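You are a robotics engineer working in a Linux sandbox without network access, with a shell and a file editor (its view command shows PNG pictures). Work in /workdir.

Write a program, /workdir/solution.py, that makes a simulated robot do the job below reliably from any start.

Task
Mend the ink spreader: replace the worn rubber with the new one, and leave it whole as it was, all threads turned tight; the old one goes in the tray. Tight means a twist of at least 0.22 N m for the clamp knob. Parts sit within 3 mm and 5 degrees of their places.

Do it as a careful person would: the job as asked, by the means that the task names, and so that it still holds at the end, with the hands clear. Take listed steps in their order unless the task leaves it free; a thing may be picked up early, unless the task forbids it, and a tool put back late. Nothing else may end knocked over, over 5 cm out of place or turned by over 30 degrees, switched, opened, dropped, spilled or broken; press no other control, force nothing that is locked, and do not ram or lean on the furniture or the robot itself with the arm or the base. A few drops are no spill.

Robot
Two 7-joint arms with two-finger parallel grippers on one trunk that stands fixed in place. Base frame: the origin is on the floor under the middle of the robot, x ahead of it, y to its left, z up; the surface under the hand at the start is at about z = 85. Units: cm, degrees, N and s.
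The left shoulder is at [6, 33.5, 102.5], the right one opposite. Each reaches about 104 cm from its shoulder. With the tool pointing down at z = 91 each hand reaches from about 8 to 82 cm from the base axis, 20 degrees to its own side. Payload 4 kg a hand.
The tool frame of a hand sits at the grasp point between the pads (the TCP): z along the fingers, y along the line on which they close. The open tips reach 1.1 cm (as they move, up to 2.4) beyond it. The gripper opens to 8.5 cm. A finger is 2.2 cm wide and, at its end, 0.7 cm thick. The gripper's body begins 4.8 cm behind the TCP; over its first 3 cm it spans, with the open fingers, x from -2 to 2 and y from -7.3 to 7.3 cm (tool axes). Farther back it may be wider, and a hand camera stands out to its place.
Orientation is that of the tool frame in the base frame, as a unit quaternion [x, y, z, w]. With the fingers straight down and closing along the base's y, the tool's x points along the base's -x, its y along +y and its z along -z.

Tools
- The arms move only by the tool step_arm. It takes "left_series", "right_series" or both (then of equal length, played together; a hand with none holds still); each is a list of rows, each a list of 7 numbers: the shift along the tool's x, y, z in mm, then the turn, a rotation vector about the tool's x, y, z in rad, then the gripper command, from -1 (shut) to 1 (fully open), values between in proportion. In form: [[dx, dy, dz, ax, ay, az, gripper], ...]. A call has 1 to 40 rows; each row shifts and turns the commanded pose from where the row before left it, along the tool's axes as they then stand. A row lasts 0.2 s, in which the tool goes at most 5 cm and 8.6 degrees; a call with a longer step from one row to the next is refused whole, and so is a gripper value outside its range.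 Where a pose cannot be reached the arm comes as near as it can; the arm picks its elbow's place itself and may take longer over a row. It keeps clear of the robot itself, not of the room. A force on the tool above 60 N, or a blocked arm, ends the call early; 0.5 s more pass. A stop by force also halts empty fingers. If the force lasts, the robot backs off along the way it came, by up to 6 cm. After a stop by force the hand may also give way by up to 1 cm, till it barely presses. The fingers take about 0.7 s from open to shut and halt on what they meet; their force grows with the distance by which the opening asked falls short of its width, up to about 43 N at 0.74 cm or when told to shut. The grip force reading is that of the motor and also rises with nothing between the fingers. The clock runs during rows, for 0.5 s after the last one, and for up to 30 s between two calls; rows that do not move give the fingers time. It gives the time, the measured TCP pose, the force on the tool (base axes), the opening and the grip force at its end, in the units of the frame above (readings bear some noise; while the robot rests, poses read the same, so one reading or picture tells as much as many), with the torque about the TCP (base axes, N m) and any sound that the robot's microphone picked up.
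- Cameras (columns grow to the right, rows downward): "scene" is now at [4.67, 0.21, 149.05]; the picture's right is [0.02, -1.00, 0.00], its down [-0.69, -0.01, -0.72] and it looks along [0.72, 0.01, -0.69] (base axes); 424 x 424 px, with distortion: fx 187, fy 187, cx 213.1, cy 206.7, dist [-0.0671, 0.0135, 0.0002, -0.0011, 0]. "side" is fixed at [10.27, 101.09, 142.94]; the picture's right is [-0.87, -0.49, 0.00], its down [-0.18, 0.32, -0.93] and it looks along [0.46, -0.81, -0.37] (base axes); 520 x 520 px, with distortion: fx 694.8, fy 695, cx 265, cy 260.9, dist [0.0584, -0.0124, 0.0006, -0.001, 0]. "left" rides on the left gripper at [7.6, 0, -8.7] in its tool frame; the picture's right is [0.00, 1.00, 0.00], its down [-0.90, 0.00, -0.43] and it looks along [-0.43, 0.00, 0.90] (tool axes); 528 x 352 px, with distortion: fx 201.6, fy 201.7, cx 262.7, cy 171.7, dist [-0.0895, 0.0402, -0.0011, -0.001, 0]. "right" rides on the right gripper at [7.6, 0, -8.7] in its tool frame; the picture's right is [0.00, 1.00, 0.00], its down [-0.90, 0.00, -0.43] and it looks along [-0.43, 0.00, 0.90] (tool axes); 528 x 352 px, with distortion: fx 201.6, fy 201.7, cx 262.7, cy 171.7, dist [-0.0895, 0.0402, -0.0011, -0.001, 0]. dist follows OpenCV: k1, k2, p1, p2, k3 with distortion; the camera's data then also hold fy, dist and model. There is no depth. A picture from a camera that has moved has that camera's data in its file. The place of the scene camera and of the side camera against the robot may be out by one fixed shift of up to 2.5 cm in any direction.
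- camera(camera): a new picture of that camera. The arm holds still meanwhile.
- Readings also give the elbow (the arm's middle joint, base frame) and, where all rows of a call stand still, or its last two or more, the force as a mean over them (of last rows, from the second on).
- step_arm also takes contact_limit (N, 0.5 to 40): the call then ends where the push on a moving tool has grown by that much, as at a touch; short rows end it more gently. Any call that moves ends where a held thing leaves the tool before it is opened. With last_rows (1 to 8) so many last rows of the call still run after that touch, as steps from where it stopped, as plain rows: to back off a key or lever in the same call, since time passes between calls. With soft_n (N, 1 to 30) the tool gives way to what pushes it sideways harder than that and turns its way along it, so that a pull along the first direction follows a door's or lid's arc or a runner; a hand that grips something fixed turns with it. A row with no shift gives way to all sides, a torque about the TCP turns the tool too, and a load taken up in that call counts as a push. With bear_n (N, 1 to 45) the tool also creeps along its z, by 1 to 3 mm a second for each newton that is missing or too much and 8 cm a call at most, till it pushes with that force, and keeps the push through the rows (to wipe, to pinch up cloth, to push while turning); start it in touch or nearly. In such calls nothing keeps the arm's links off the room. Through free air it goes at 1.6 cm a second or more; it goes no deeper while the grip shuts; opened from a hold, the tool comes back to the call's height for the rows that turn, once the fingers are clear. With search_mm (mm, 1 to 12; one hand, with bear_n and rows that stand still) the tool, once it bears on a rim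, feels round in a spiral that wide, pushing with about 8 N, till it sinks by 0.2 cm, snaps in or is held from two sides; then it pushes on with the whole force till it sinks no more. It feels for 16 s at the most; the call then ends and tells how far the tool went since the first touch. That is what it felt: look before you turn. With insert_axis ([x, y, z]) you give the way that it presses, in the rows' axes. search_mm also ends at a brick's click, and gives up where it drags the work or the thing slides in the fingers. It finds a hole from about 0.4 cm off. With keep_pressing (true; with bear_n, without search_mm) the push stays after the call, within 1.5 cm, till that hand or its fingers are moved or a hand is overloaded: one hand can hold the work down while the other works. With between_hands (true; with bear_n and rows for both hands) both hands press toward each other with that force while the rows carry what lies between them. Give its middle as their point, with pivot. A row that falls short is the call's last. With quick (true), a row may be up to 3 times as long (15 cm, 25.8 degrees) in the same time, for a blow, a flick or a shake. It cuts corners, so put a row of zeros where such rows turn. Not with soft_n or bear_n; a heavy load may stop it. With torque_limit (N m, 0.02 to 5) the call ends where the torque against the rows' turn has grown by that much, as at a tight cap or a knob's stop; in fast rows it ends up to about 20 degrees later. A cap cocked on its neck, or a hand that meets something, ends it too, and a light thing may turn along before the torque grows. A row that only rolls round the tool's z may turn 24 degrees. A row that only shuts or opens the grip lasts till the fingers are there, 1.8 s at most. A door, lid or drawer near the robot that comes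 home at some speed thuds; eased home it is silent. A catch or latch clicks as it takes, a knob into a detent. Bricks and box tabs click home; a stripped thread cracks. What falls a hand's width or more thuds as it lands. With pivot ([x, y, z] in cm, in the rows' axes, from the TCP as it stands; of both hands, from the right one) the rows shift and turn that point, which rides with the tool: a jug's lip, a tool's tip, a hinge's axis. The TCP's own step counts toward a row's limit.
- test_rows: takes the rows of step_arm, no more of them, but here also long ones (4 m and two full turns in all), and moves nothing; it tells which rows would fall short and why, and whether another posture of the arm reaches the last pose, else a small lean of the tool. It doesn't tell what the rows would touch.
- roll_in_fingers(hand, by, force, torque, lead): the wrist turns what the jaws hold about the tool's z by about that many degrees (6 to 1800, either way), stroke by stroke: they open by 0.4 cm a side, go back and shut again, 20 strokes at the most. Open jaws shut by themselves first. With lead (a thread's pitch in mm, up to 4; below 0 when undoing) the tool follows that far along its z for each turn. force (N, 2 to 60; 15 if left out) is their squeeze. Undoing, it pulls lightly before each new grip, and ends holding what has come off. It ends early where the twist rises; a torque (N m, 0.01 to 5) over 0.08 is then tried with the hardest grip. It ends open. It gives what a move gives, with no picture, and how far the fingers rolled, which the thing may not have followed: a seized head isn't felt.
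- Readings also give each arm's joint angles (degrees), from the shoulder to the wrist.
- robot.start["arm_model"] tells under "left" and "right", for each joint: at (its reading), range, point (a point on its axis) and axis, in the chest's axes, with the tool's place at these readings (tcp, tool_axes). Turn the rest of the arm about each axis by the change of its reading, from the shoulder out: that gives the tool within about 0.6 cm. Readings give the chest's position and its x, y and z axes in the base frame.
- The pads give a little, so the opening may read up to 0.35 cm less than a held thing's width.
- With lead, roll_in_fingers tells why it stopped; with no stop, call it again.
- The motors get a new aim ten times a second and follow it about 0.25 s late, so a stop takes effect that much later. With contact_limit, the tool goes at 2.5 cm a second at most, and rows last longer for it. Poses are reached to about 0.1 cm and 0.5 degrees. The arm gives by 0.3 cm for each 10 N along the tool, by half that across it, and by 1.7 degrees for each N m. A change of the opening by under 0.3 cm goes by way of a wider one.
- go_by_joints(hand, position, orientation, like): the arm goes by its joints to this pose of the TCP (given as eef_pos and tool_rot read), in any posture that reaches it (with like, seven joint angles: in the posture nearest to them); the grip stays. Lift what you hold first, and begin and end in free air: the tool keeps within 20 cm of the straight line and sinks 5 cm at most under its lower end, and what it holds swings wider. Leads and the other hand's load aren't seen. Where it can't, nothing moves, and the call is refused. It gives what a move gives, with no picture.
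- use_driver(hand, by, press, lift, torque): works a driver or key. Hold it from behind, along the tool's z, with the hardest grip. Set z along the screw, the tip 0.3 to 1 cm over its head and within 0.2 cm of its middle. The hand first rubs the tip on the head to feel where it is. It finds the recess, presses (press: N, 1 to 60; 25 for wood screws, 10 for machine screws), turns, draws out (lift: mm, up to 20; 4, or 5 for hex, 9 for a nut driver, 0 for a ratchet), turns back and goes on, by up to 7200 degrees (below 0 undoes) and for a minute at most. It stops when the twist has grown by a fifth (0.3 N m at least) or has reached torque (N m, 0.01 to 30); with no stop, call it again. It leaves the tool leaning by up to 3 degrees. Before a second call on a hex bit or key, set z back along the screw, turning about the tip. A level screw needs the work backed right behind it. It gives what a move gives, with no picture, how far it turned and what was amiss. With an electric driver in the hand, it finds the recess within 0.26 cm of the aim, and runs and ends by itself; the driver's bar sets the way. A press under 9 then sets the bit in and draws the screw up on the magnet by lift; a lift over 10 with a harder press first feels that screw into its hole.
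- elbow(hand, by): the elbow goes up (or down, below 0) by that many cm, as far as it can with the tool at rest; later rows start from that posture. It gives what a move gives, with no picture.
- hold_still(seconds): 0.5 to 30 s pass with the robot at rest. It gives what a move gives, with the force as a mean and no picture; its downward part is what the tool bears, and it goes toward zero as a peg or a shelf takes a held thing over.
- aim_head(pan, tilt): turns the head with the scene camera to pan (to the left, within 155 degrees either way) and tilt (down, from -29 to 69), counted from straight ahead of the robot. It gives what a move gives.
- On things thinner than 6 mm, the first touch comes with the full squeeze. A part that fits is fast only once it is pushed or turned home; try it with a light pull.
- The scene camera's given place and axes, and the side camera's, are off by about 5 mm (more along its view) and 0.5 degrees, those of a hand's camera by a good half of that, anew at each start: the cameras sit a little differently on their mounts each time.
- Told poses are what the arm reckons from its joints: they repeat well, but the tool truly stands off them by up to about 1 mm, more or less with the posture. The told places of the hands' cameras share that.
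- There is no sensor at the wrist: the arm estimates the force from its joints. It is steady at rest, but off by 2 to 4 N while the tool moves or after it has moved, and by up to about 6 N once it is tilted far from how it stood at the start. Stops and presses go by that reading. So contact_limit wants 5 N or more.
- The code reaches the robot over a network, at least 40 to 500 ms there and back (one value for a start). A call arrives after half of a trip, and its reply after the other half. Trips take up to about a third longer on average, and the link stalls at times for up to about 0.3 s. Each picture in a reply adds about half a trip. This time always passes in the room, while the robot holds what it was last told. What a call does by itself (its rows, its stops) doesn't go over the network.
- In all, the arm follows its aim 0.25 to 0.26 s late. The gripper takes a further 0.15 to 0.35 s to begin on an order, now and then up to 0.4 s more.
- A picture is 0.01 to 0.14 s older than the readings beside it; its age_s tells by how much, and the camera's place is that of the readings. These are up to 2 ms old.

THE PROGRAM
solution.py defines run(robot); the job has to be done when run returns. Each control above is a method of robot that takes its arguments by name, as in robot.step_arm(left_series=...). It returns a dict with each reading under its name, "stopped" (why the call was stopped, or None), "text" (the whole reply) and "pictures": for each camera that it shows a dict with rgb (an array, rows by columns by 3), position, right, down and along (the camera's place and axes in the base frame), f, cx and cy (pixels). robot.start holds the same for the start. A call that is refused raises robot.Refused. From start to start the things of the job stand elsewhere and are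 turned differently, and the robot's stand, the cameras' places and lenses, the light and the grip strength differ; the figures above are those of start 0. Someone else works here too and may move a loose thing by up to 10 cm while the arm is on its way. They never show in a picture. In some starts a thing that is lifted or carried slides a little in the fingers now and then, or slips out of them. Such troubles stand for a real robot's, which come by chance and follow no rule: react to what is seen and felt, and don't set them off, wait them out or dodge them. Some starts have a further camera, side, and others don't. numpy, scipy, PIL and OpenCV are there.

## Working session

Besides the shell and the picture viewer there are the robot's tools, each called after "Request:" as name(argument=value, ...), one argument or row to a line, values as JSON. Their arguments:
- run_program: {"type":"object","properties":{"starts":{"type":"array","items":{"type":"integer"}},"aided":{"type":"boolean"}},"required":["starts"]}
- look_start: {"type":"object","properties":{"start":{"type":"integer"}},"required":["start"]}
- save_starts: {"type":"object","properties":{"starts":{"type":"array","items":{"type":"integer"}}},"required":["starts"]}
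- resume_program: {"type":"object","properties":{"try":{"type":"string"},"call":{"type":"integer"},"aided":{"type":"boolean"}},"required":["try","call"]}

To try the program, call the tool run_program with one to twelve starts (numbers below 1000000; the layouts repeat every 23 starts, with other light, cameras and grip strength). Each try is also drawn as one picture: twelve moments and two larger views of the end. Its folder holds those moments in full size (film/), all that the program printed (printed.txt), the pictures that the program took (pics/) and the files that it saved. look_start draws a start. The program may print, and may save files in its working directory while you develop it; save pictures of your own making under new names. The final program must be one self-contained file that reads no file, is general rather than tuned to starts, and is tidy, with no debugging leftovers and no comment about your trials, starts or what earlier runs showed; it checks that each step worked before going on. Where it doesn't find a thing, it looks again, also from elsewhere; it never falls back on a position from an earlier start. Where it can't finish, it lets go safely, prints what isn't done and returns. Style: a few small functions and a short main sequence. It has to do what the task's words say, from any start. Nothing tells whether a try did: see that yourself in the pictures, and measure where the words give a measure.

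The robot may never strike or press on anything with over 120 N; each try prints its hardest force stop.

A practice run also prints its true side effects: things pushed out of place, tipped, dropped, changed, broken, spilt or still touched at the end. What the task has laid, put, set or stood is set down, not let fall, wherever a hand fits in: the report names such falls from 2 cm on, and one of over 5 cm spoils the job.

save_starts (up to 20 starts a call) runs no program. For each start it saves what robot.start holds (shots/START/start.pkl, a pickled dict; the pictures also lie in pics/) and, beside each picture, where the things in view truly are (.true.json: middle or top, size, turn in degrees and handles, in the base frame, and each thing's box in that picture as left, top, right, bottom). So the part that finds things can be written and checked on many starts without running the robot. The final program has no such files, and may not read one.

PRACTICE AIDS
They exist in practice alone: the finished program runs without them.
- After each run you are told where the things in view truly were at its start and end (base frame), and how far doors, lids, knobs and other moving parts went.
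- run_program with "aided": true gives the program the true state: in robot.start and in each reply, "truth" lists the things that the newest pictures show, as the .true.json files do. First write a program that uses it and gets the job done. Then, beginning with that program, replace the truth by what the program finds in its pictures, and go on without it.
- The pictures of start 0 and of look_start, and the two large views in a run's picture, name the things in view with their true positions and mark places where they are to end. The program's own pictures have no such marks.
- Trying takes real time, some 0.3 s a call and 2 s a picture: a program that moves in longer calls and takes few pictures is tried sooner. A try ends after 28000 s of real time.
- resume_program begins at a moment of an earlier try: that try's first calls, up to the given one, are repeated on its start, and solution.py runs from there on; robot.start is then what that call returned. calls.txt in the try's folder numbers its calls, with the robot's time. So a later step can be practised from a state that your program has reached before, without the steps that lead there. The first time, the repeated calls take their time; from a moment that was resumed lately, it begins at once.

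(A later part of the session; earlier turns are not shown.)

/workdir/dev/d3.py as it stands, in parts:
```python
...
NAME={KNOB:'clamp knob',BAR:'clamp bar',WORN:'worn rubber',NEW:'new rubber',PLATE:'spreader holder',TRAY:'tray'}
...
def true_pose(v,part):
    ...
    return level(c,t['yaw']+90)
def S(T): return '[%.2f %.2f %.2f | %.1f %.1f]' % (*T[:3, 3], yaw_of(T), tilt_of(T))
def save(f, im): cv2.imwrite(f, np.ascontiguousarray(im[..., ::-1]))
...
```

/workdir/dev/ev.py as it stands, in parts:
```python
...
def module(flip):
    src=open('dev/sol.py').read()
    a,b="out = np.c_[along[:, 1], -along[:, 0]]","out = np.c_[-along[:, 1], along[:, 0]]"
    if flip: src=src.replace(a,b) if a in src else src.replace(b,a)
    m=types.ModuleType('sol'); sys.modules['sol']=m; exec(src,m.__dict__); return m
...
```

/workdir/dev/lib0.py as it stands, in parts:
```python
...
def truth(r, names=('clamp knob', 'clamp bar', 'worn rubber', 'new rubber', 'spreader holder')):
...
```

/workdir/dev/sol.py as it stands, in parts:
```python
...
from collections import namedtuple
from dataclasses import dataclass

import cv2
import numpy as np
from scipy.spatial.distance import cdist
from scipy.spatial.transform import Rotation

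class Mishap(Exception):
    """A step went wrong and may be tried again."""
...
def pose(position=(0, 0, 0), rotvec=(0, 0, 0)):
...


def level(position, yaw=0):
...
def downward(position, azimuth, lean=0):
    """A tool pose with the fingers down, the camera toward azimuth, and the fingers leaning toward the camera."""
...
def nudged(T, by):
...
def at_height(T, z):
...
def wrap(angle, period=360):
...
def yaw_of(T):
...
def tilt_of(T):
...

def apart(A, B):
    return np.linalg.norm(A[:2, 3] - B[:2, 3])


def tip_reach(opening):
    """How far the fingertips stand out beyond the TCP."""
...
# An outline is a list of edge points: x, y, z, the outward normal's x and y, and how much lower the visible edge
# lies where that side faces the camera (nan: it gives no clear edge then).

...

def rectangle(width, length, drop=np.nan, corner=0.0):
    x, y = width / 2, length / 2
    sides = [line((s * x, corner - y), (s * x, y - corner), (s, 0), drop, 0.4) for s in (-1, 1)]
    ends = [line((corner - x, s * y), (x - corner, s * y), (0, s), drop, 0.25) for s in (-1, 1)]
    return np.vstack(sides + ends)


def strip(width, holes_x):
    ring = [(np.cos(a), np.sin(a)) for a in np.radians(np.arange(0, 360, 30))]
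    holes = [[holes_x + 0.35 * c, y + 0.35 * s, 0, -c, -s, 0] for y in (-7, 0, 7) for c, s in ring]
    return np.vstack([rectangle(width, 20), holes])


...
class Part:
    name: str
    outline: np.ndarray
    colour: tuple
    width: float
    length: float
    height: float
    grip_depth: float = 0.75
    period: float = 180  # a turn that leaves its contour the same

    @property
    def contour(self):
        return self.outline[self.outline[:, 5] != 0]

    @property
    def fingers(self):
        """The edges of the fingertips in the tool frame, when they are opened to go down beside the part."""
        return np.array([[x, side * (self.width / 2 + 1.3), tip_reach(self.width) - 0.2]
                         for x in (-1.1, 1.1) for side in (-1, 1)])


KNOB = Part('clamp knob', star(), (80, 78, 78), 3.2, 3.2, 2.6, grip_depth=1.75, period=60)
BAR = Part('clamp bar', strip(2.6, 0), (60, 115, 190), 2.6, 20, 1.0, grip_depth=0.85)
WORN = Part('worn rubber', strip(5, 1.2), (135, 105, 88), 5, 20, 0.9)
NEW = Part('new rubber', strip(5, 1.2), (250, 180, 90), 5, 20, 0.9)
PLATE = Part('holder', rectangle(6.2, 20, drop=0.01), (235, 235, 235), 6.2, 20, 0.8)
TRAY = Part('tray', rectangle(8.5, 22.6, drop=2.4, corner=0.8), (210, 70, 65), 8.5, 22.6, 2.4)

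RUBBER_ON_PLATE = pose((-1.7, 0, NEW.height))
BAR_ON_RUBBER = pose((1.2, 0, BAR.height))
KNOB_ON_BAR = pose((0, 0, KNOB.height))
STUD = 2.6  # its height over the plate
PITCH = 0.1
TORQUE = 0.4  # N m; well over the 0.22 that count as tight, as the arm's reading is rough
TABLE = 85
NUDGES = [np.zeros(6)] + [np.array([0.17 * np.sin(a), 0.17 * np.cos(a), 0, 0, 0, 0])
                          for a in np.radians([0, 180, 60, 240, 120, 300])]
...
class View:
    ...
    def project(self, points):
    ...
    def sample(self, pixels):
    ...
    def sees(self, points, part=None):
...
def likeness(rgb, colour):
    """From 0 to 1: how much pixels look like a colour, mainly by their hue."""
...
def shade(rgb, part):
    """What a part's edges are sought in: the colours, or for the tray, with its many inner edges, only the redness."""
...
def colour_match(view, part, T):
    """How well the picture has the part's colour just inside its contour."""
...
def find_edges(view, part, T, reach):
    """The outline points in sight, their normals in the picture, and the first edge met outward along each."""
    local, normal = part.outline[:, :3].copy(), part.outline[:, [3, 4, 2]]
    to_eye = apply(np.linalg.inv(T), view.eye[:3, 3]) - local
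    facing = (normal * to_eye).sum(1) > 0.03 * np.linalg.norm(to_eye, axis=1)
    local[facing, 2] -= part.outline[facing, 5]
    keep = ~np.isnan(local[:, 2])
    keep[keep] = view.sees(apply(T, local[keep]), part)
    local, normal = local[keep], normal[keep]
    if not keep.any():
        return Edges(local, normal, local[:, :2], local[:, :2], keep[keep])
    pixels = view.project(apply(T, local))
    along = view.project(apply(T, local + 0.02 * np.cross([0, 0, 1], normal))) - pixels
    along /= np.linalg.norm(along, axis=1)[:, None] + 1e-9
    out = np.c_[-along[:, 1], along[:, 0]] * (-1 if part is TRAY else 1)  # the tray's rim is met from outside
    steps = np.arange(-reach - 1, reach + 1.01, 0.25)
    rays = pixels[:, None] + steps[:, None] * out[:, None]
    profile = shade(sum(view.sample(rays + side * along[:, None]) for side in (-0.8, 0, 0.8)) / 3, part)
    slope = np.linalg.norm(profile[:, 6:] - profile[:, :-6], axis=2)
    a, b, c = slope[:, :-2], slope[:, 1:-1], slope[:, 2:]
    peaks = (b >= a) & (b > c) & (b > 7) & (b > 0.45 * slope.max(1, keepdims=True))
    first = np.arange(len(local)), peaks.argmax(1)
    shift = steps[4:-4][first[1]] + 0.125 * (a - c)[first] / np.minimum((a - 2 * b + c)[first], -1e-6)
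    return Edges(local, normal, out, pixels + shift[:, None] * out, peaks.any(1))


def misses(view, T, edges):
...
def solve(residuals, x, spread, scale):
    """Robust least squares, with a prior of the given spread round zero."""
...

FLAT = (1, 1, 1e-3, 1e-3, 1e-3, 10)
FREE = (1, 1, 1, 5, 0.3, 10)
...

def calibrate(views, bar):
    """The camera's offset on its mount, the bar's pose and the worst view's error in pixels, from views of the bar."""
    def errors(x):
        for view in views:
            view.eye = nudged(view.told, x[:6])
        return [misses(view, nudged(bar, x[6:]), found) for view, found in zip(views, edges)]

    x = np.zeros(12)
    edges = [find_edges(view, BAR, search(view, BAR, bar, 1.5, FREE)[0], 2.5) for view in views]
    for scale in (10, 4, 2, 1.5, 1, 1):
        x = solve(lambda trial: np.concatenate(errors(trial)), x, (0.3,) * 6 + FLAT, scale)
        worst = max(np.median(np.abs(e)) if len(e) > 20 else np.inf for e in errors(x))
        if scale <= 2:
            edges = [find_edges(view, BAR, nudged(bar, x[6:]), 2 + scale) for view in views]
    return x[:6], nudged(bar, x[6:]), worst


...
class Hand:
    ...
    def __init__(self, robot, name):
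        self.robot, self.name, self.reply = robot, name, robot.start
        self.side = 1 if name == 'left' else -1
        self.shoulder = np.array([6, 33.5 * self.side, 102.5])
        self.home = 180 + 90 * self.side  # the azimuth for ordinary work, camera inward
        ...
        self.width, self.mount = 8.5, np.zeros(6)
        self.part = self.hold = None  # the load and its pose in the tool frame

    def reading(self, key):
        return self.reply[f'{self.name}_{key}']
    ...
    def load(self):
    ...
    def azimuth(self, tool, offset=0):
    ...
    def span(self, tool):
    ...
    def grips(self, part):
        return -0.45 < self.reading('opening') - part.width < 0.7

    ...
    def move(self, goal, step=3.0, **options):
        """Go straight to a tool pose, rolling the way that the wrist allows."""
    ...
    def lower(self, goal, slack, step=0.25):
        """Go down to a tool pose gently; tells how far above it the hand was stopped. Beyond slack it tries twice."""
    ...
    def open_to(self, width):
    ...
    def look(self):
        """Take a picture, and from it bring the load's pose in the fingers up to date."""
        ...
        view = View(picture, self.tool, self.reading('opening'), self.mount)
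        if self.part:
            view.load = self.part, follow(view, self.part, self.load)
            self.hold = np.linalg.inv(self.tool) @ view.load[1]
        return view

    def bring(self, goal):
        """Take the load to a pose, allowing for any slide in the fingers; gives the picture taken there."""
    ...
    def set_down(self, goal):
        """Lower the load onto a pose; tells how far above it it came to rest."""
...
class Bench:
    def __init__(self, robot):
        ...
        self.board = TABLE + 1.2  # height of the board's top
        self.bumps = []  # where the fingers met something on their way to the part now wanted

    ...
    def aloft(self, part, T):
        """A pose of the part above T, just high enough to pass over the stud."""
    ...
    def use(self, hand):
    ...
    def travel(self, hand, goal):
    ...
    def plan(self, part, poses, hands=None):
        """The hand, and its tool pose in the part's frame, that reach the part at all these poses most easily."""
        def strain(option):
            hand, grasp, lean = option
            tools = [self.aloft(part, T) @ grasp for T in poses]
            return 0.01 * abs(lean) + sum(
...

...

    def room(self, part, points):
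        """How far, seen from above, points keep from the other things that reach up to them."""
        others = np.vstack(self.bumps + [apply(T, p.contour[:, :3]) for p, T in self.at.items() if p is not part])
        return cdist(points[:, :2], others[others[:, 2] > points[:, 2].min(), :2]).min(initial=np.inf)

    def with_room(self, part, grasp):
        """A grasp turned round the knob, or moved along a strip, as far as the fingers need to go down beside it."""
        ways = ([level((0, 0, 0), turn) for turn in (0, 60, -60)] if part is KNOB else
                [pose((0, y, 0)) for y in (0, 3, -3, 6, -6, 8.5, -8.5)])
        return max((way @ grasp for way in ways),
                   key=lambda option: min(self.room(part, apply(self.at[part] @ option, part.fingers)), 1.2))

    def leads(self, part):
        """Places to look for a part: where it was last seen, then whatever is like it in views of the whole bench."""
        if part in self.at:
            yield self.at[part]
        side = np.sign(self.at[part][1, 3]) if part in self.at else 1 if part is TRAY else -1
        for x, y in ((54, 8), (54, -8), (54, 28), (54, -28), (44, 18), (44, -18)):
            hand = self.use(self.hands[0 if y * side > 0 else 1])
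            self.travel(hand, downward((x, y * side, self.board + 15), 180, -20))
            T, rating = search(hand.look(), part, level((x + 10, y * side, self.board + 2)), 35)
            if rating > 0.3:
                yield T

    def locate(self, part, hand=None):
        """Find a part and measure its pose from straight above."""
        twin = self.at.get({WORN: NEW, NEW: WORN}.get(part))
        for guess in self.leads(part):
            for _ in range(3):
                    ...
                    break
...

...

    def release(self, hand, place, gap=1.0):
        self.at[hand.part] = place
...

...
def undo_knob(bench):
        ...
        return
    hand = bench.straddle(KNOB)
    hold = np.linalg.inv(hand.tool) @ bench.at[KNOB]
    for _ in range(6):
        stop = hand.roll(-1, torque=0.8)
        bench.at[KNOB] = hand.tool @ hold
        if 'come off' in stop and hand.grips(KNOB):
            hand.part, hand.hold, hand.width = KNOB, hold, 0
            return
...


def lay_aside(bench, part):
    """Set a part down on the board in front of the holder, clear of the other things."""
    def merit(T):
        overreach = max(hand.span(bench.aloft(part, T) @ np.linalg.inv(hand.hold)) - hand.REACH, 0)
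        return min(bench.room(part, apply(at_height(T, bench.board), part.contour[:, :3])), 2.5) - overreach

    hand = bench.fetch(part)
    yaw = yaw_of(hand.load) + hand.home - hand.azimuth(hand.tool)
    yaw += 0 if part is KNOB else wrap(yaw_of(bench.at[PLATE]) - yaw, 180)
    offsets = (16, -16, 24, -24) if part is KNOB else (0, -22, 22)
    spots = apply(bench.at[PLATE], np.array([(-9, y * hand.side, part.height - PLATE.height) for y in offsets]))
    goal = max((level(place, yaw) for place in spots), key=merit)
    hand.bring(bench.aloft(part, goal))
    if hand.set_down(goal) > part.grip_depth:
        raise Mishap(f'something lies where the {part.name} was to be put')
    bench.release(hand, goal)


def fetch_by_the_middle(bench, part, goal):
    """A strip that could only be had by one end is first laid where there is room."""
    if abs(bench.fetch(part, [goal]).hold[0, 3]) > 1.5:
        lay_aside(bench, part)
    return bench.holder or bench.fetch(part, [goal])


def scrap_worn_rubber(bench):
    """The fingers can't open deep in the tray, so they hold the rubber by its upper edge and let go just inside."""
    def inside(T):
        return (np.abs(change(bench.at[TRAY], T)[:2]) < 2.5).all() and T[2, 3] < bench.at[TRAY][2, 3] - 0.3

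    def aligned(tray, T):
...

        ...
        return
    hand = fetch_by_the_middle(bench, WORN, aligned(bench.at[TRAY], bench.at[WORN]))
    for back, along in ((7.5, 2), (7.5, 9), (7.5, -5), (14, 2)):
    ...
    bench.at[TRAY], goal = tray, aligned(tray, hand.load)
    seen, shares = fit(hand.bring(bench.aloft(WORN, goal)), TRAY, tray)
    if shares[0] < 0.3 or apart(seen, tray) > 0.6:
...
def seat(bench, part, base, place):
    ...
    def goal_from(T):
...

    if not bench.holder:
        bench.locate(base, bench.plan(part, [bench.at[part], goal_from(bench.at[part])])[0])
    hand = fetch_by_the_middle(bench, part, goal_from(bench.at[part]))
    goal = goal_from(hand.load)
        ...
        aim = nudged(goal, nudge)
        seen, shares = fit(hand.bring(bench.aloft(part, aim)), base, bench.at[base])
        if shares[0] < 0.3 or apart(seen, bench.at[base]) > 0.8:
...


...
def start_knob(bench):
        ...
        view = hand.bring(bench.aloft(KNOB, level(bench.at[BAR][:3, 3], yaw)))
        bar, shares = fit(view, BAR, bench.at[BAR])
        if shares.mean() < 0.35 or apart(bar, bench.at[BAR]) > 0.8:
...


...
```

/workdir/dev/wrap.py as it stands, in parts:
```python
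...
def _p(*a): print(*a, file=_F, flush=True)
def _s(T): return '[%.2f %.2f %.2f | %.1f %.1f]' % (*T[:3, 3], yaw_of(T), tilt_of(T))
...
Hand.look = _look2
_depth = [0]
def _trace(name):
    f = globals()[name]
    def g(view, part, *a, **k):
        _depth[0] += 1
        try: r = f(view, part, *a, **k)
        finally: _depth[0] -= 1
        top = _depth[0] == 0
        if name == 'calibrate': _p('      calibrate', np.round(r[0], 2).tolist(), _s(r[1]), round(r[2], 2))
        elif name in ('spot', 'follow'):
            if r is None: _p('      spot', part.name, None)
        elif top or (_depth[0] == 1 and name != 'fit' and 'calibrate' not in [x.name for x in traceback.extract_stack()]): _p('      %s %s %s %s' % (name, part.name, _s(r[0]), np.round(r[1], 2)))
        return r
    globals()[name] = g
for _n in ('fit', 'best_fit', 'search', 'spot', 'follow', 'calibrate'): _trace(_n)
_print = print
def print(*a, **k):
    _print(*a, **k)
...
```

```bash
cd /workdir && cp dev/sol.py dev/sol_v2.py && cat > dev/ed.py <<'EOF'
s=open('dev/sol.py').read()
def rep(a,b,every=False):
    global s
    assert s.count(a)>=1,(a,)
    assert every or s.count(a)==1,('many',a)
    s=s.replace(a,b)
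def between(start,end,new):
    global s
    i=s.index(start); j=s.index(end,i)
    s=s[:i]+new+s[j:]
def done():
    open('dev/sol.py','w').write(s)
    for i,l in enumerate(s.splitlines()):
        if len(l)>120: print('long',i+1,l)
EOF
cat > dev/e1.py <<'EOF'
exec(open('dev/ed.py').read())
rep("from scipy.spatial.distance import cdist\n","")
rep("from dataclasses import dataclass\n","from dataclasses import dataclass\nfrom itertools import product\n")
rep('''def apart(A, B):''','''def roll_of(T):
    return np.degrees(np.arctan2(T[2, 0], T[2, 2]))


def apart(A, B):''')
rep("# lies where that side faces the camera (nan: it gives no clear edge then).","# lies where that side faces the camera.")
rep("def rectangle(width, length, drop=np.nan, corner=0.0):","def rectangle(width, length, drop, corner=0.0):")
rep("def strip(width, holes_x):","def strip(width, height, holes_x):")
rep("np.vstack([rectangle(width, 20), holes])","np.vstack([rectangle(width, 20, height), holes])")
rep("strip(2.6, 0)","strip(2.6, 1.0, 0)")
rep("strip(5, 1.2)","strip(5, 0.9, 1.2)",True)
between("    @property\n    def fingers(","\n\nKNOB = Part",'''    @property
    def fingers(self):
        """Points on the ends of the fingers, in the tool frame, when they are open to go down beside the part."""
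        return np.array([[x, side * (self.width / 2 + out), tip_reach(self.width) - back]
                         for x in (-1.1, -0.4, 0.4, 1.1) for side in (-1, 1) for out, back in ((1, 0.25), (1.8, 0.9))])
''')
rep("STUD = 2.6  # its height over the plate\n",'''STUD = 2.6  # its height over the plate
# The stud, the pins, the handle and the nest round the plate: the middle of each one's top, its width and length.
FITTINGS = [((-0.5, 0, STUD), 0.6, 0.6), ((-0.5, -7, 1.9), 0.6, 0.6), ((-0.5, 7, 1.9), 0.6, 0.6),
            ((5.6, 0, 1.6), 3.8, 20), ((2.2, -9.2, 0), 12.6, 3.8), ((2.2, 9.2, 0), 12.6, 3.8)]
''')
rep('''    facing = (normal * to_eye).sum(1) > 0.03 * np.linalg.norm(to_eye, axis=1)
    local[facing, 2] -= part.outline[facing, 5]
    keep = ~np.isnan(local[:, 2])
    keep[keep] = view.sees(apply(T, local[keep]), part)
    local, normal = local[keep], normal[keep]
''','''    facing = (normal * to_eye).sum(1) / np.linalg.norm(to_eye, axis=1)
    local[:, 2] -= (facing > 0.03) * part.outline[:, 5]
    blurred = (facing > 0.03) & (facing < 0.45) & (part in STRIPS) & (part.outline[:, 5] > 0)
    keep = ~blurred & view.sees(apply(T, local), part)
    local, normal = local[keep], normal[keep]
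''')
rep("\nRUBBER_ON_PLATE =","STRIPS = BAR, WORN, NEW\n\nRUBBER_ON_PLATE =")
between("FLAT = (1, 1","def calibrate(",'''# How freely a fit may shift and turn a part along and about its own axes.
FLAT = (1, 1, 1e-3, 1e-3, 1e-3, 10)
SINKING = (1e-3, 1e-3, 1, 1e-3, 1e-3, 3)
SWINGING = (1, 1, 1, 5, 0.3, 10)
FREE = (1, 1, 1, 10, 20, 10)


def fit(views, part, guess, spread=FLAT):
    """The pose near a guess that best explains the part's edges, and the shares that agree across and along it."""
    def errors(x):
        return np.concatenate([misses(view, nudged(guess, x), found) for view, found in zip(views, edges)])

    x = np.zeros(6)
    for reach in (7, 5, 3, 2.5)[spread is not FREE:]:
        edges = [find_edges(view, part, nudged(guess, x), reach) for view in views]
        x = solve(errors, x, spread, reach / 2.5)
    normals, found = (np.concatenate([getattr(e, key) for e in edges]) for key in ('normals', 'found'))
    agreeing = (normals[found][np.abs(errors(x)) < 1.2, :2] ** 2).sum(0)
    least = len(views) * (part.outline[:, 3:5] ** 2).sum(0) / 3
    return nudged(guess, x), agreeing / np.maximum((normals[:, :2] ** 2).sum(0), least)


def best_fit(views, part, guesses, spread=FLAT):
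    """The best fit from any of the guesses, and a rating of its edges and colour from 0 to 1."""
    def rate(T, shares):
        return T, np.sqrt(shares.prod()) * min(1, 0.2 + 1.6 * np.mean([colour_match(v, part, T) for v in views]))

    return max((rate(*fit(views, part, guess, spread)) for guess in guesses), key=lambda rated: rated[1])


def evidence(view, part, points):
    """Maps over a grid of points: the edges there, by twice their direction, and the likeness to the part."""
    rgb, seen = view.sample(view.project(points)), view.sees(points, part)
    down, across = np.gradient(shade(rgb, part), axis=(0, 1))
    gradient = across + 1j * down
    edge = (gradient ** 2).sum(-1) / ((np.abs(gradient) ** 2).sum(-1) + 12 ** 2)
    return seen * np.array([edge.real, edge.imag, likeness(rgb, part.colour)])


def candidates(views, part, plane, radius, yaws, count, cell):
    """Scores and poses, in a plane and near its origin, at which the part's contour and colour match best."""
    half = int((np.hypot(part.width, part.length) / 2 + 1) / cell)
    ticks = np.arange(-half - int(radius / cell), half + int(radius / cell) + 1) * cell
    grid = np.stack([*np.meshgrid(ticks, ticks), np.zeros((len(ticks),) * 2)], -1)
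    maps = [cv2.GaussianBlur(np.float32(m), (0, 0), 0.8)
            for m in sum(evidence(view, part, apply(plane, grid)) for view in views)]

    def stamp(spots, values):
        kernel = np.zeros((2 * half + 1,) * 2, complex)
        np.add.at(kernel, tuple(np.int32(np.round([spots.imag / cell, spots.real / cell])) + half), values)
        return kernel / len(spots)

    scores = []
    for yaw in yaws:
        spots, normals = (part.contour[:, [0, 3]] + 1j * part.contour[:, [1, 4]]).T * np.exp(1j * np.radians(yaw))
        rim = stamp(spots, normals ** 2)
        kernels = rim.real, rim.imag, (stamp(spots - 0.3 * normals, 1) - stamp(spots + 0.6 * normals, 0.5)).real
        scores.append(sum(cv2.matchTemplate(m, np.float32(k), cv2.TM_CCORR) for m, k in zip(maps, kernels)))
    best, turns, grid = np.max(scores, 0), yaws[np.argmax(scores, 0)], grid[half:-half, half:-half]
    for _ in range(count):
        row, column = np.unravel_index(best.argmax(), best.shape)
        yield best[row, column], plane @ level(grid[row, column], turns[row, column])
        cv2.circle(best, (int(column), int(row)), int(1.2 / cell), 0, -1)


def either_way(part, found):
    """The candidates' poses, for a rubber both ways round, as only its holes tell these apart."""
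    return [T @ level((0, 0, 0), turn) for _, T in found for turn in ((0, 180) if part in (WORN, NEW) else (0,))]


def search(view, part, guess, radius, spread=FLAT):
    """The part's best pose within radius of a guess and in the same plane, and a rating."""
    yaws = np.arange(-part.period / 2, part.period / 2, 3 if part.length > 10 else 10)
    return best_fit([view], part, either_way(part, candidates([view], part, guess, radius, yaws, 6, 0.2)), spread)


def sweep(views, part, guess, heights):
    """The best pose near a guess of a strip that may lean on other things in any way, and a rating."""
    found = []
    for z, pitch, roll in product(heights, range(-18, 19, 6), range(-60, 61, 20)):
        plane = level((*guess[:2, 3], z), yaw_of(guess)) @ pose(rotvec=(pitch, 0, 0)) @ pose(rotvec=(0, roll, 0))
        found += candidates(views, part, plane, 4.5, np.arange(-15, 16, 3), 1, 0.3)
    return best_fit(views, part, either_way(part, sorted(found, key=lambda scored: -scored[0])[:25]), FREE)


def follow(view, part, T):
    """The pose of a held part that was at T and may have slid or swung in the fingers."""
    if part is KNOB:
        seen, rating = best_fit([view], part, [T @ pose((0, 0, -sink)) for sink in (0, 0.4, 0.8)], SINKING)
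    else:
        seen, rating = best_fit([view], part, [T], SWINGING)
        if rating < 0.8:
            guesses = [T @ pose((0, slide, -sink), (swing, 0, 0))
                       for slide, sink, swing in product((0, -0.5, 0.5), (0, 0.4), range(-20, 21, 4))]
            seen, rating = best_fit([view], part, guesses, SWINGING)
    return seen if rating > 0.5 else T


''')
rep("search(view, BAR, bar, 1.5, FREE)","search(view, BAR, bar, 1.5, SWINGING)")
rep('''  # the load and its pose in the tool frame
''','''  # the load and its pose in the tool frame
        self.askew = False  # whether the load is held by an end or at a slant, good only for laying it down
''')
rep("        return -0.45 < self.reading('opening') - part.width < 0.7","        return 0.7 < self.reading('opening') < part.width + 0.7")
rep('''        if self.part:
            view.load = self.part, follow(view, self.part, self.load)
            self.hold = np.linalg.inv(self.tool) @ view.load[1]
''','''        if self.part and not self.askew:
            self.hold = np.linalg.inv(self.tool) @ follow(view, self.part, self.load)
        view.load = self.part and (self.part, self.load)
''')
rep("tools = [self.aloft(part, T) @ grasp for T in poses]","tools = [at_height(T, self.aloft(part, T)[2, 3]) @ grasp for T in poses]")
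between("    def room(self","    def leads(",'''    def room(self, part, points):
        """How far, seen from above, points keep from the other things that reach up to them."""
        boxes = [(T, other.width, other.length) for other, T in self.at.items() if other is not part]
        boxes += [(self.at[PLATE] @ pose(top), width, length) for top, width, length in FITTINGS]
        gaps = []
        for T, width, length in boxes + self.bumps:
            x, y, z = apply(np.linalg.inv(T), points).T
            gaps += list(np.maximum(np.abs(x) - width / 2, np.abs(y) - length / 2)[z < 0])
        return min(gaps, default=np.inf)

    def with_room(self, hand, part, grasp):
        """A variant of a grasp for which the fingers have room: the part's pose as it will count in the hand, the
        tool's pose in that frame, and how far the part's upper edge stands over its lower one."""
        def variant(turn, shift, follow_roll):
            slant = roll - np.clip(roll, -follow_roll, follow_roll)
            rise = part.width * abs(np.sin(np.radians(slant)))
            frame = T @ pose((0, 0, -part.height / 2), (0, slant, 0)) @ pose((0, 0, (part.height - rise) / 2))
            return frame, level((0, shift, 0), turn) @ grasp, rise

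        def merit(option):
            tool = option[0] @ option[1]
            return min(self.room(part, apply(tool, part.fingers)), 0.35) - max(hand.span(tool) - hand.REACH - 1, 0)

        T, roll = self.at[part], roll_of(self.at[part])
        ways = product((0, 60, -60), [0], [0]) if part is KNOB else product([0], (0, 3.5, -3.5, 6, -6, 8.5, -8.5), (6, 16))
        return max((variant(*way) for way in ways), key=merit)

''')
rep('''            T, rating = search(hand.look(), part, level((x + 10, y * side, self.board + 2)), 35)
            if rating > 0.3:''','''            T, rating = search(hand.look(), part, level((x + 10, y * side, self.board + 2.2)), 35, SWINGING)
            if rating > 0.3:''')
between("    def locate(self","    def release(",'''    def view_from(self, hand, tool):
        self.travel(self.use(hand), tool)
        return hand.look()

    def inspect(self, part, guess, hand):
        """A part's pose and a rating, from a look from above; if it doesn't lie as guessed, from both sides too."""
        flat = level(guess[:3, 3], yaw_of(guess))
        hand, grasp = self.plan(part, [flat], hand and [hand])
        tool = at_height(flat @ grasp, max(self.cruise, guess[2, 3] + 7) + 3 * (part is TRAY))
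        views = [self.view_from(hand, tool)]
        results = [search(views[0], part, guess, 12)]
        if results[0][1] < 0.72:
            heights = self.board + np.arange(-0.2, 5)
            results += [search(views[0], part, at_height(flat, z), 12, SWINGING) for z in heights]
        T, rating = max(results, key=lambda rated: rated[1])
        if part in STRIPS and PLATE in self.at and (rating < 0.72 or tilt_of(T) > 3 and len(results) > 1):
            for turn in (-75, 75):
                views.append(self.view_from(hand, downward(tool[:3, 3] + [0, 0, 1], hand.azimuth(tool) + turn)))
            T, rating = max(best_fit(views, part, [T], FREE), sweep(views, part, flat, heights[1:]), key=lambda r: r[1])
        return T if tilt_of(T) > 3 else level(T[:3, 3], yaw_of(T)), rating

    def locate(self, part, hand=None):
        """Find a part and measure its pose from close above it."""
        twin = self.at.get({WORN: NEW, NEW: WORN}.get(part))
        for guess in self.leads(part):
            for _ in range(3):
                T, rating = self.inspect(part, guess, hand)
                if rating < 0.5 or (twin is not None and apart(T, twin) < 2):
                    break
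                if apart(T, guess) < 1.5:
                    self.at[part] = T
                    return T
                guess = T
        raise Mishap(f'the {part.name} is nowhere to be seen')

    def straddle(self, part, goals=()):
        """Bring open fingers down on both sides of a part, with a hand that can take it on to the goals."""
        T = self.locate(part, self.plan(part, [self.at[part], *goals])[0])
        hand, grasp = self.plan(part, [T, *goals])
        frame, grasp, rise = self.with_room(hand, part, grasp)
        above = pose((0, 0, part.grip_depth + 0.5 + rise))
        hand.askew = tilt_of(T) > 3 or abs(grasp[1, 3]) > 2
        self.use(hand).width = part.width + 1.3
        hand.reach(at_height(frame @ above @ grasp, max(self.cruise, hand.tool[2, 3] - 3)), tolerance=0.5)
        hand.lower(frame @ above @ grasp, 0.4, step=0.5)
        seen, shares = fit([hand.look()], part, T)
        if shares[0] < (0.25 if hand.askew else 0.45) or apart(seen, T) > 0.5:
            raise Mishap(f'the {part.name} is no longer where it was seen')
        self.at[part], frame = seen, seen @ np.linalg.inv(T) @ frame
        hand.reach(frame @ above @ grasp)
        if hand.lower(frame @ grasp, 0.35) > 0.45 + 0.15 * (tilt_of(T) > 3):
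            self.bumps.append((frame @ pose((0, grasp[1, 3], 1), (0, 0, yaw_of(grasp) + 90)), part.width + 5, 0.5))
            raise Mishap(f'the fingers met something beside the {part.name}')
        hand.hold = np.linalg.inv(hand.tool) @ frame
        hand.hold[1, 3] = 0
        return hand

    def fetch(self, part, goals=()):
        """Pick a part up, unless it is in a hand already, and lift it to carrying height."""
        hand = self.holder
        if hand is None:
            hand = self.straddle(part, goals)
            hand.open_to(0)
            if not hand.grips(part):
                self.bumps.append((hand.tool @ pose(rotvec=(180, 0, 0)), 0.5, part.width + 5))
                raise Mishap(f'the fingers did not close on the {part.name}')
            hand.part, hand.askew = part, hand.askew or hand.reading('opening') < part.width - 0.45
        self.bumps.clear()
        hand.move(self.aloft(part, hand.load) @ np.linalg.inv(hand.hold), step=0.5)
        hand.look()
        return hand

''')
rep('''            self.bumps.append((frame @ pose((0, grasp[1, 3], 1), (0, 0, yaw_of(grasp) + 90)), part.width + 5, 0.5))
''','''            self.shun(hand)
''')
rep('''                self.bumps.append((hand.tool @ pose(rotvec=(180, 0, 0)), 0.5, part.width + 5))
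''','''                self.shun(hand)
''')
rep('''    def with_room(self''','''    def shun(self, hand):
        """Count the place of the fingers as taken, so that the next grasp is tried elsewhere."""
        self.bumps.append((hand.tool @ pose(rotvec=(180, 0, 0)), 1.0, 12))

    def with_room(self''')
rep("self.bumps = []  # where the fingers met something on their way to the part now wanted","self.bumps = []  # boxes round the places where the part now wanted could not be gripped")
rep('''    hand = bench.straddle(KNOB)
    hold = np.linalg.inv(hand.tool) @ bench.at[KNOB]
''','''    hand = bench.straddle(KNOB)
''',True)
rep("bench.at[KNOB] = hand.tool @ hold","bench.at[KNOB] = hand.load",True)
rep("hand.part, hand.hold, hand.width = KNOB, hold, 0","hand.part, hand.width = KNOB, 0")
between("def lay_aside(","def scrap_worn",'''def lay_aside(bench, part):
    """Set a part down on the board beside the holder, clear of the other things."""
    def merit(T):
        overreach = max(hand.span(bench.aloft(part, T) @ np.linalg.inv(hand.hold)) - hand.REACH, 0)
        return min(bench.room(part, apply(at_height(T, bench.board), part.contour[:, :3])), 2) - overreach

    hand = bench.fetch(part)
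    yaw = yaw_of(hand.load) + hand.home - hand.azimuth(hand.tool)
    yaw += 0 if part is KNOB else wrap(yaw_of(bench.at[PLATE]) - yaw, 180)
    side = hand.side if part is KNOB else -hand.side
    spots = [(-9, y * side) for y in ((17, -17, 0) if part is KNOB else (14, -14))] + [(-0.5, 24), (-0.5, -24)]
    goal = max((level(apply(bench.at[PLATE], np.array([x, y, part.height - PLATE.height])), yaw) for x, y in spots),
               key=merit)
    hand.bring(bench.aloft(part, goal))
    on_edge = hand.reading('opening') < 0.75 * part.width
    hand.set_down(goal @ pose(rotvec=(0, -30 * on_edge * np.sign(goal[0, 0]), 0)) @ pose((0, 0, -0.5 * hand.askew)))
    bench.release(hand, goal)


def fetch_squarely(bench, part, goal):
    """A strip that could only be had by an end or at a slant is first laid flat where there is room."""
    for _ in range(3):
        hand = bench.fetch(part, [goal(bench.at[part])])
        if not hand.askew:
            return hand
        lay_aside(bench, part)
    raise Mishap(f'the {part.name} could not be gripped squarely')


''')
rep("fetch_by_the_middle(bench, WORN, aligned(bench.at[TRAY], bench.at[WORN]))","fetch_squarely(bench, WORN, lambda T: aligned(bench.at[TRAY], T))")
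rep("fetch_by_the_middle(bench, part, goal_from(bench.at[part]))","fetch_squarely(bench, part, goal_from)")
rep("fit(hand.bring(bench.aloft(WORN, goal)), TRAY, tray)","fit([hand.bring(bench.aloft(WORN, goal))], TRAY, tray)")
rep("fit(hand.bring(bench.aloft(part, aim)), base, bench.at[base])","fit([hand.bring(bench.aloft(part, aim))], base, bench.at[base])")
rep("fit(view, BAR, bench.at[BAR])","fit([view], BAR, bench.at[BAR])")
rep('''    if not bench.holder:
        bench.locate(base, bench.plan(part, [bench.at[part], goal_from(bench.at[part])])[0])
''','''    if not bench.holder and apart(bench.at[part], bench.at[base]) > 15:
        bench.locate(base, bench.plan(part, [bench.at[part], goal_from(bench.at[part])])[0])
''')
done()
EOF
python dev/e1.py && python - <<'EOF'
s=open('/workdir/dev/wrap.py').read()
i=s.index('_depth = [0]'); j=s.index('_print = print')
s=s[:i]+'''_depth = [0]
def _trace(name):
    f = globals()[name]
    def g(view, part, *a, **k):
        _depth[0] += 1
        try: r = f(view, part, *a, **k)
        finally: _depth[0] -= 1
        if name == 'calibrate': _p('      calibrate', np.round(r[0], 2).tolist(), _s(r[1]), round(r[2], 2))
        elif _depth[0] == 0 and not (name == 'search' and len(a) > 2 and a[1] == 12): _p('      %s %s %s %s' % (name, part.name, _s(r[0]), np.round(r[1], 2)))
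        return r
    globals()[name] = g
for _n in ('fit', 'best_fit', 'search', 'sweep', 'calibrate'): _trace(_n)
_inspect = Bench.inspect
def _inspect2(self, part, *a):
    r = _inspect(self, part, *a); _p('      => %s %s %.2f' % (part.name, _s(r[0]), r[1])); return r
Bench.inspect = _inspect2
'''+s[j:]
s=s.replace("'[%.2f %.2f %.2f | %.1f %.1f]' % (*T[:3, 3], yaw_of(T), tilt_of(T))","'[%.2f %.2f %.2f | %.1f t%.0f r%.0f]' % (*T[:3, 3], yaw_of(T), tilt_of(T), roll_of(T))")
open('/workdir/dev/wrap.py','w').write(s)
EOF
cat > dev/t.py <<'EOF'
from d3 import *
# calibration and crooked single views with the new edge model
for run in ('017_start0','017_start3','017_start4','017_start9'):
    D=load(run); vs=[v for v in D.values() if v.who.startswith('survey')]
    for k in (0,4):
        T0=true_pose(vs[k],BAR); m,T,e=calibrate(vs[k:k+4],pose((.2,-.2,0))@T0); print(run,m,S(T),'%.2f'%e, S(T0))
for run,n,part in (('018_start10',113,WORN),('018_start11',129,WORN),('018_start12',78,BAR),('018_start14',136,WORN),('018_start15',73,BAR)):
    D=load(run); vs=[v for k,v in D.items() if k>=n][:2]; t=vs[0].truth[NAME[part]]; t0=time.time()
    T,r=sweep(vs,part,level(np.add(t['centre'],[1,1,0]),0),86.2+np.arange(0.8,5))
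    print(run,t['centre'],t['yaw']+90,t['tilt'],'->',apply(T,np.array([0,0,-part.height/2])),S(T),'%.0f %.2f %.0fs'%(roll_of(T),r,time.time()-t0))
EOF
python dev/t.py; grep -h calibrate runs/017_start{0,3,4,9}/trace.txt
```

```text
long 587         ways = product((0, 60, -60), [0], [0]) if part is KNOB else product([0], (0, 3.5, -3.5, 6, -6, 8.5, -8.5), (6, 16))
017_start0 [ 0.24  0.07  0.12 -0.15  0.16 -0.26] [62.04 0.94 88.90 | 0.1 0.0] 0.34 [62.00 1.00 88.90 | -0.0 0.0]
017_start0 [ 0.07 -0.07 -0.11 -0.02  0.09 -0.14] [61.96 1.02 88.90 | -0.1 0.0] 0.20 [62.00 1.00 88.90 | -0.0 0.0]
017_start3 [-0.05  0.34 -0.28 -0.07 -0.05  0.02] [62.05 -4.06 88.90 | -0.1 0.0] 0.28 [62.00 -4.00 88.90 | -0.0 0.0]
017_start3 [-0.49 -0.02 -0.33  0.09  0.38 -0.28] [61.99 -4.03 88.90 | 0.3 0.0] 0.18 [62.00 -4.00 88.90 | -0.0 0.0]
017_start4 [-0.25  0.16 -0.27 -0.01  0.25 -0.25] [61.98 5.89 88.90 | 0.2 0.0] 0.54 [62.00 6.00 88.90 | -0.0 0.0]
017_start4 [-0.15  0.1   0.23  0.05 -0.09  0.35] [62.08 5.97 88.90 | -0.3 0.0] 0.22 [62.00 6.00 88.90 | -0.0 0.0]
017_start9 [-0.02 -0.15  0.31  0.09  0.25  0.33] [62.13 1.16 88.90 | -0.1 0.0] 0.24 [62.00 1.00 88.90 | -0.0 0.0]
017_start9 [ 0.35  0.27  0.13 -0.03 -0.17 -0.07] [61.91 1.07 88.90 | -0.3 0.0] 0.25 [62.00 1.00 88.90 | -0.0 0.0]
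018_start10 [63.1, 5.1, 88.7] 1.0 17 -> [64.67 10.42 92.37] [64.51 10.29 92.77 | -12.8 27.2] 16 0.38 9s
018_start11 [62.7, 12.6, 89.0] 3.0 33 -> [62.41 15.99 86.38] [62.47 16.04 86.83 | 2.9 9.6] -8 0.47 10s
018_start12 [60.7, 11.0, 89.3] 0.0 63 -> [61.04 11.02 87.91] [60.54 11.02 87.97 | 1.5 83.4] 83 0.47 9s
018_start14 [59.4, 2.2, 88.3] -10.0 32 -> [59.36  2.23 88.25] [59.12 2.25 88.63 | -9.6 33.2] 33 0.89 10s
018_start15 [60.5, 1.1, 89.2] 0.0 43 -> [60.41  1.05 89.22] [60.06 1.05 89.58 | 0.1 44.2] 44 0.97 9s
      calibrate [0.24, 0.09, 0.07, -0.14, 0.16, -0.25] [62.04 0.94 88.96 | 0.1 0.0] 0.32
      calibrate [0.07, -0.05, -0.17, -0.01, 0.09, -0.13] [61.96 1.02 88.96 | -0.1 0.0] 0.24
      calibrate [-0.04, 0.33, -0.26, -0.06, -0.06, 0.02] [62.05 -4.05 88.89 | -0.1 0.0] 0.3
      calibrate [-0.49, -0.03, -0.32, 0.09, 0.38, -0.29] [61.99 -4.03 88.89 | 0.3 0.0] 0.18
      calibrate [-0.24, 0.17, -0.28, -0.0, 0.24, -0.25] [61.98 5.89 88.92 | 0.2 0.0] 0.53
      calibrate [-0.15, 0.1, 0.22, 0.05, -0.08, 0.34] [62.08 5.97 88.92 | -0.3 0.0] 0.23
      calibrate [-0.02, -0.16, 0.33, 0.07, 0.25, 0.32] [62.13 1.16 88.88 | -0.1 0.0] 0.26
      calibrate [0.36, 0.26, 0.15, -0.03, -0.18, -0.07] [61.91 1.07 88.88 | -0.3 0.0] 0.26
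```

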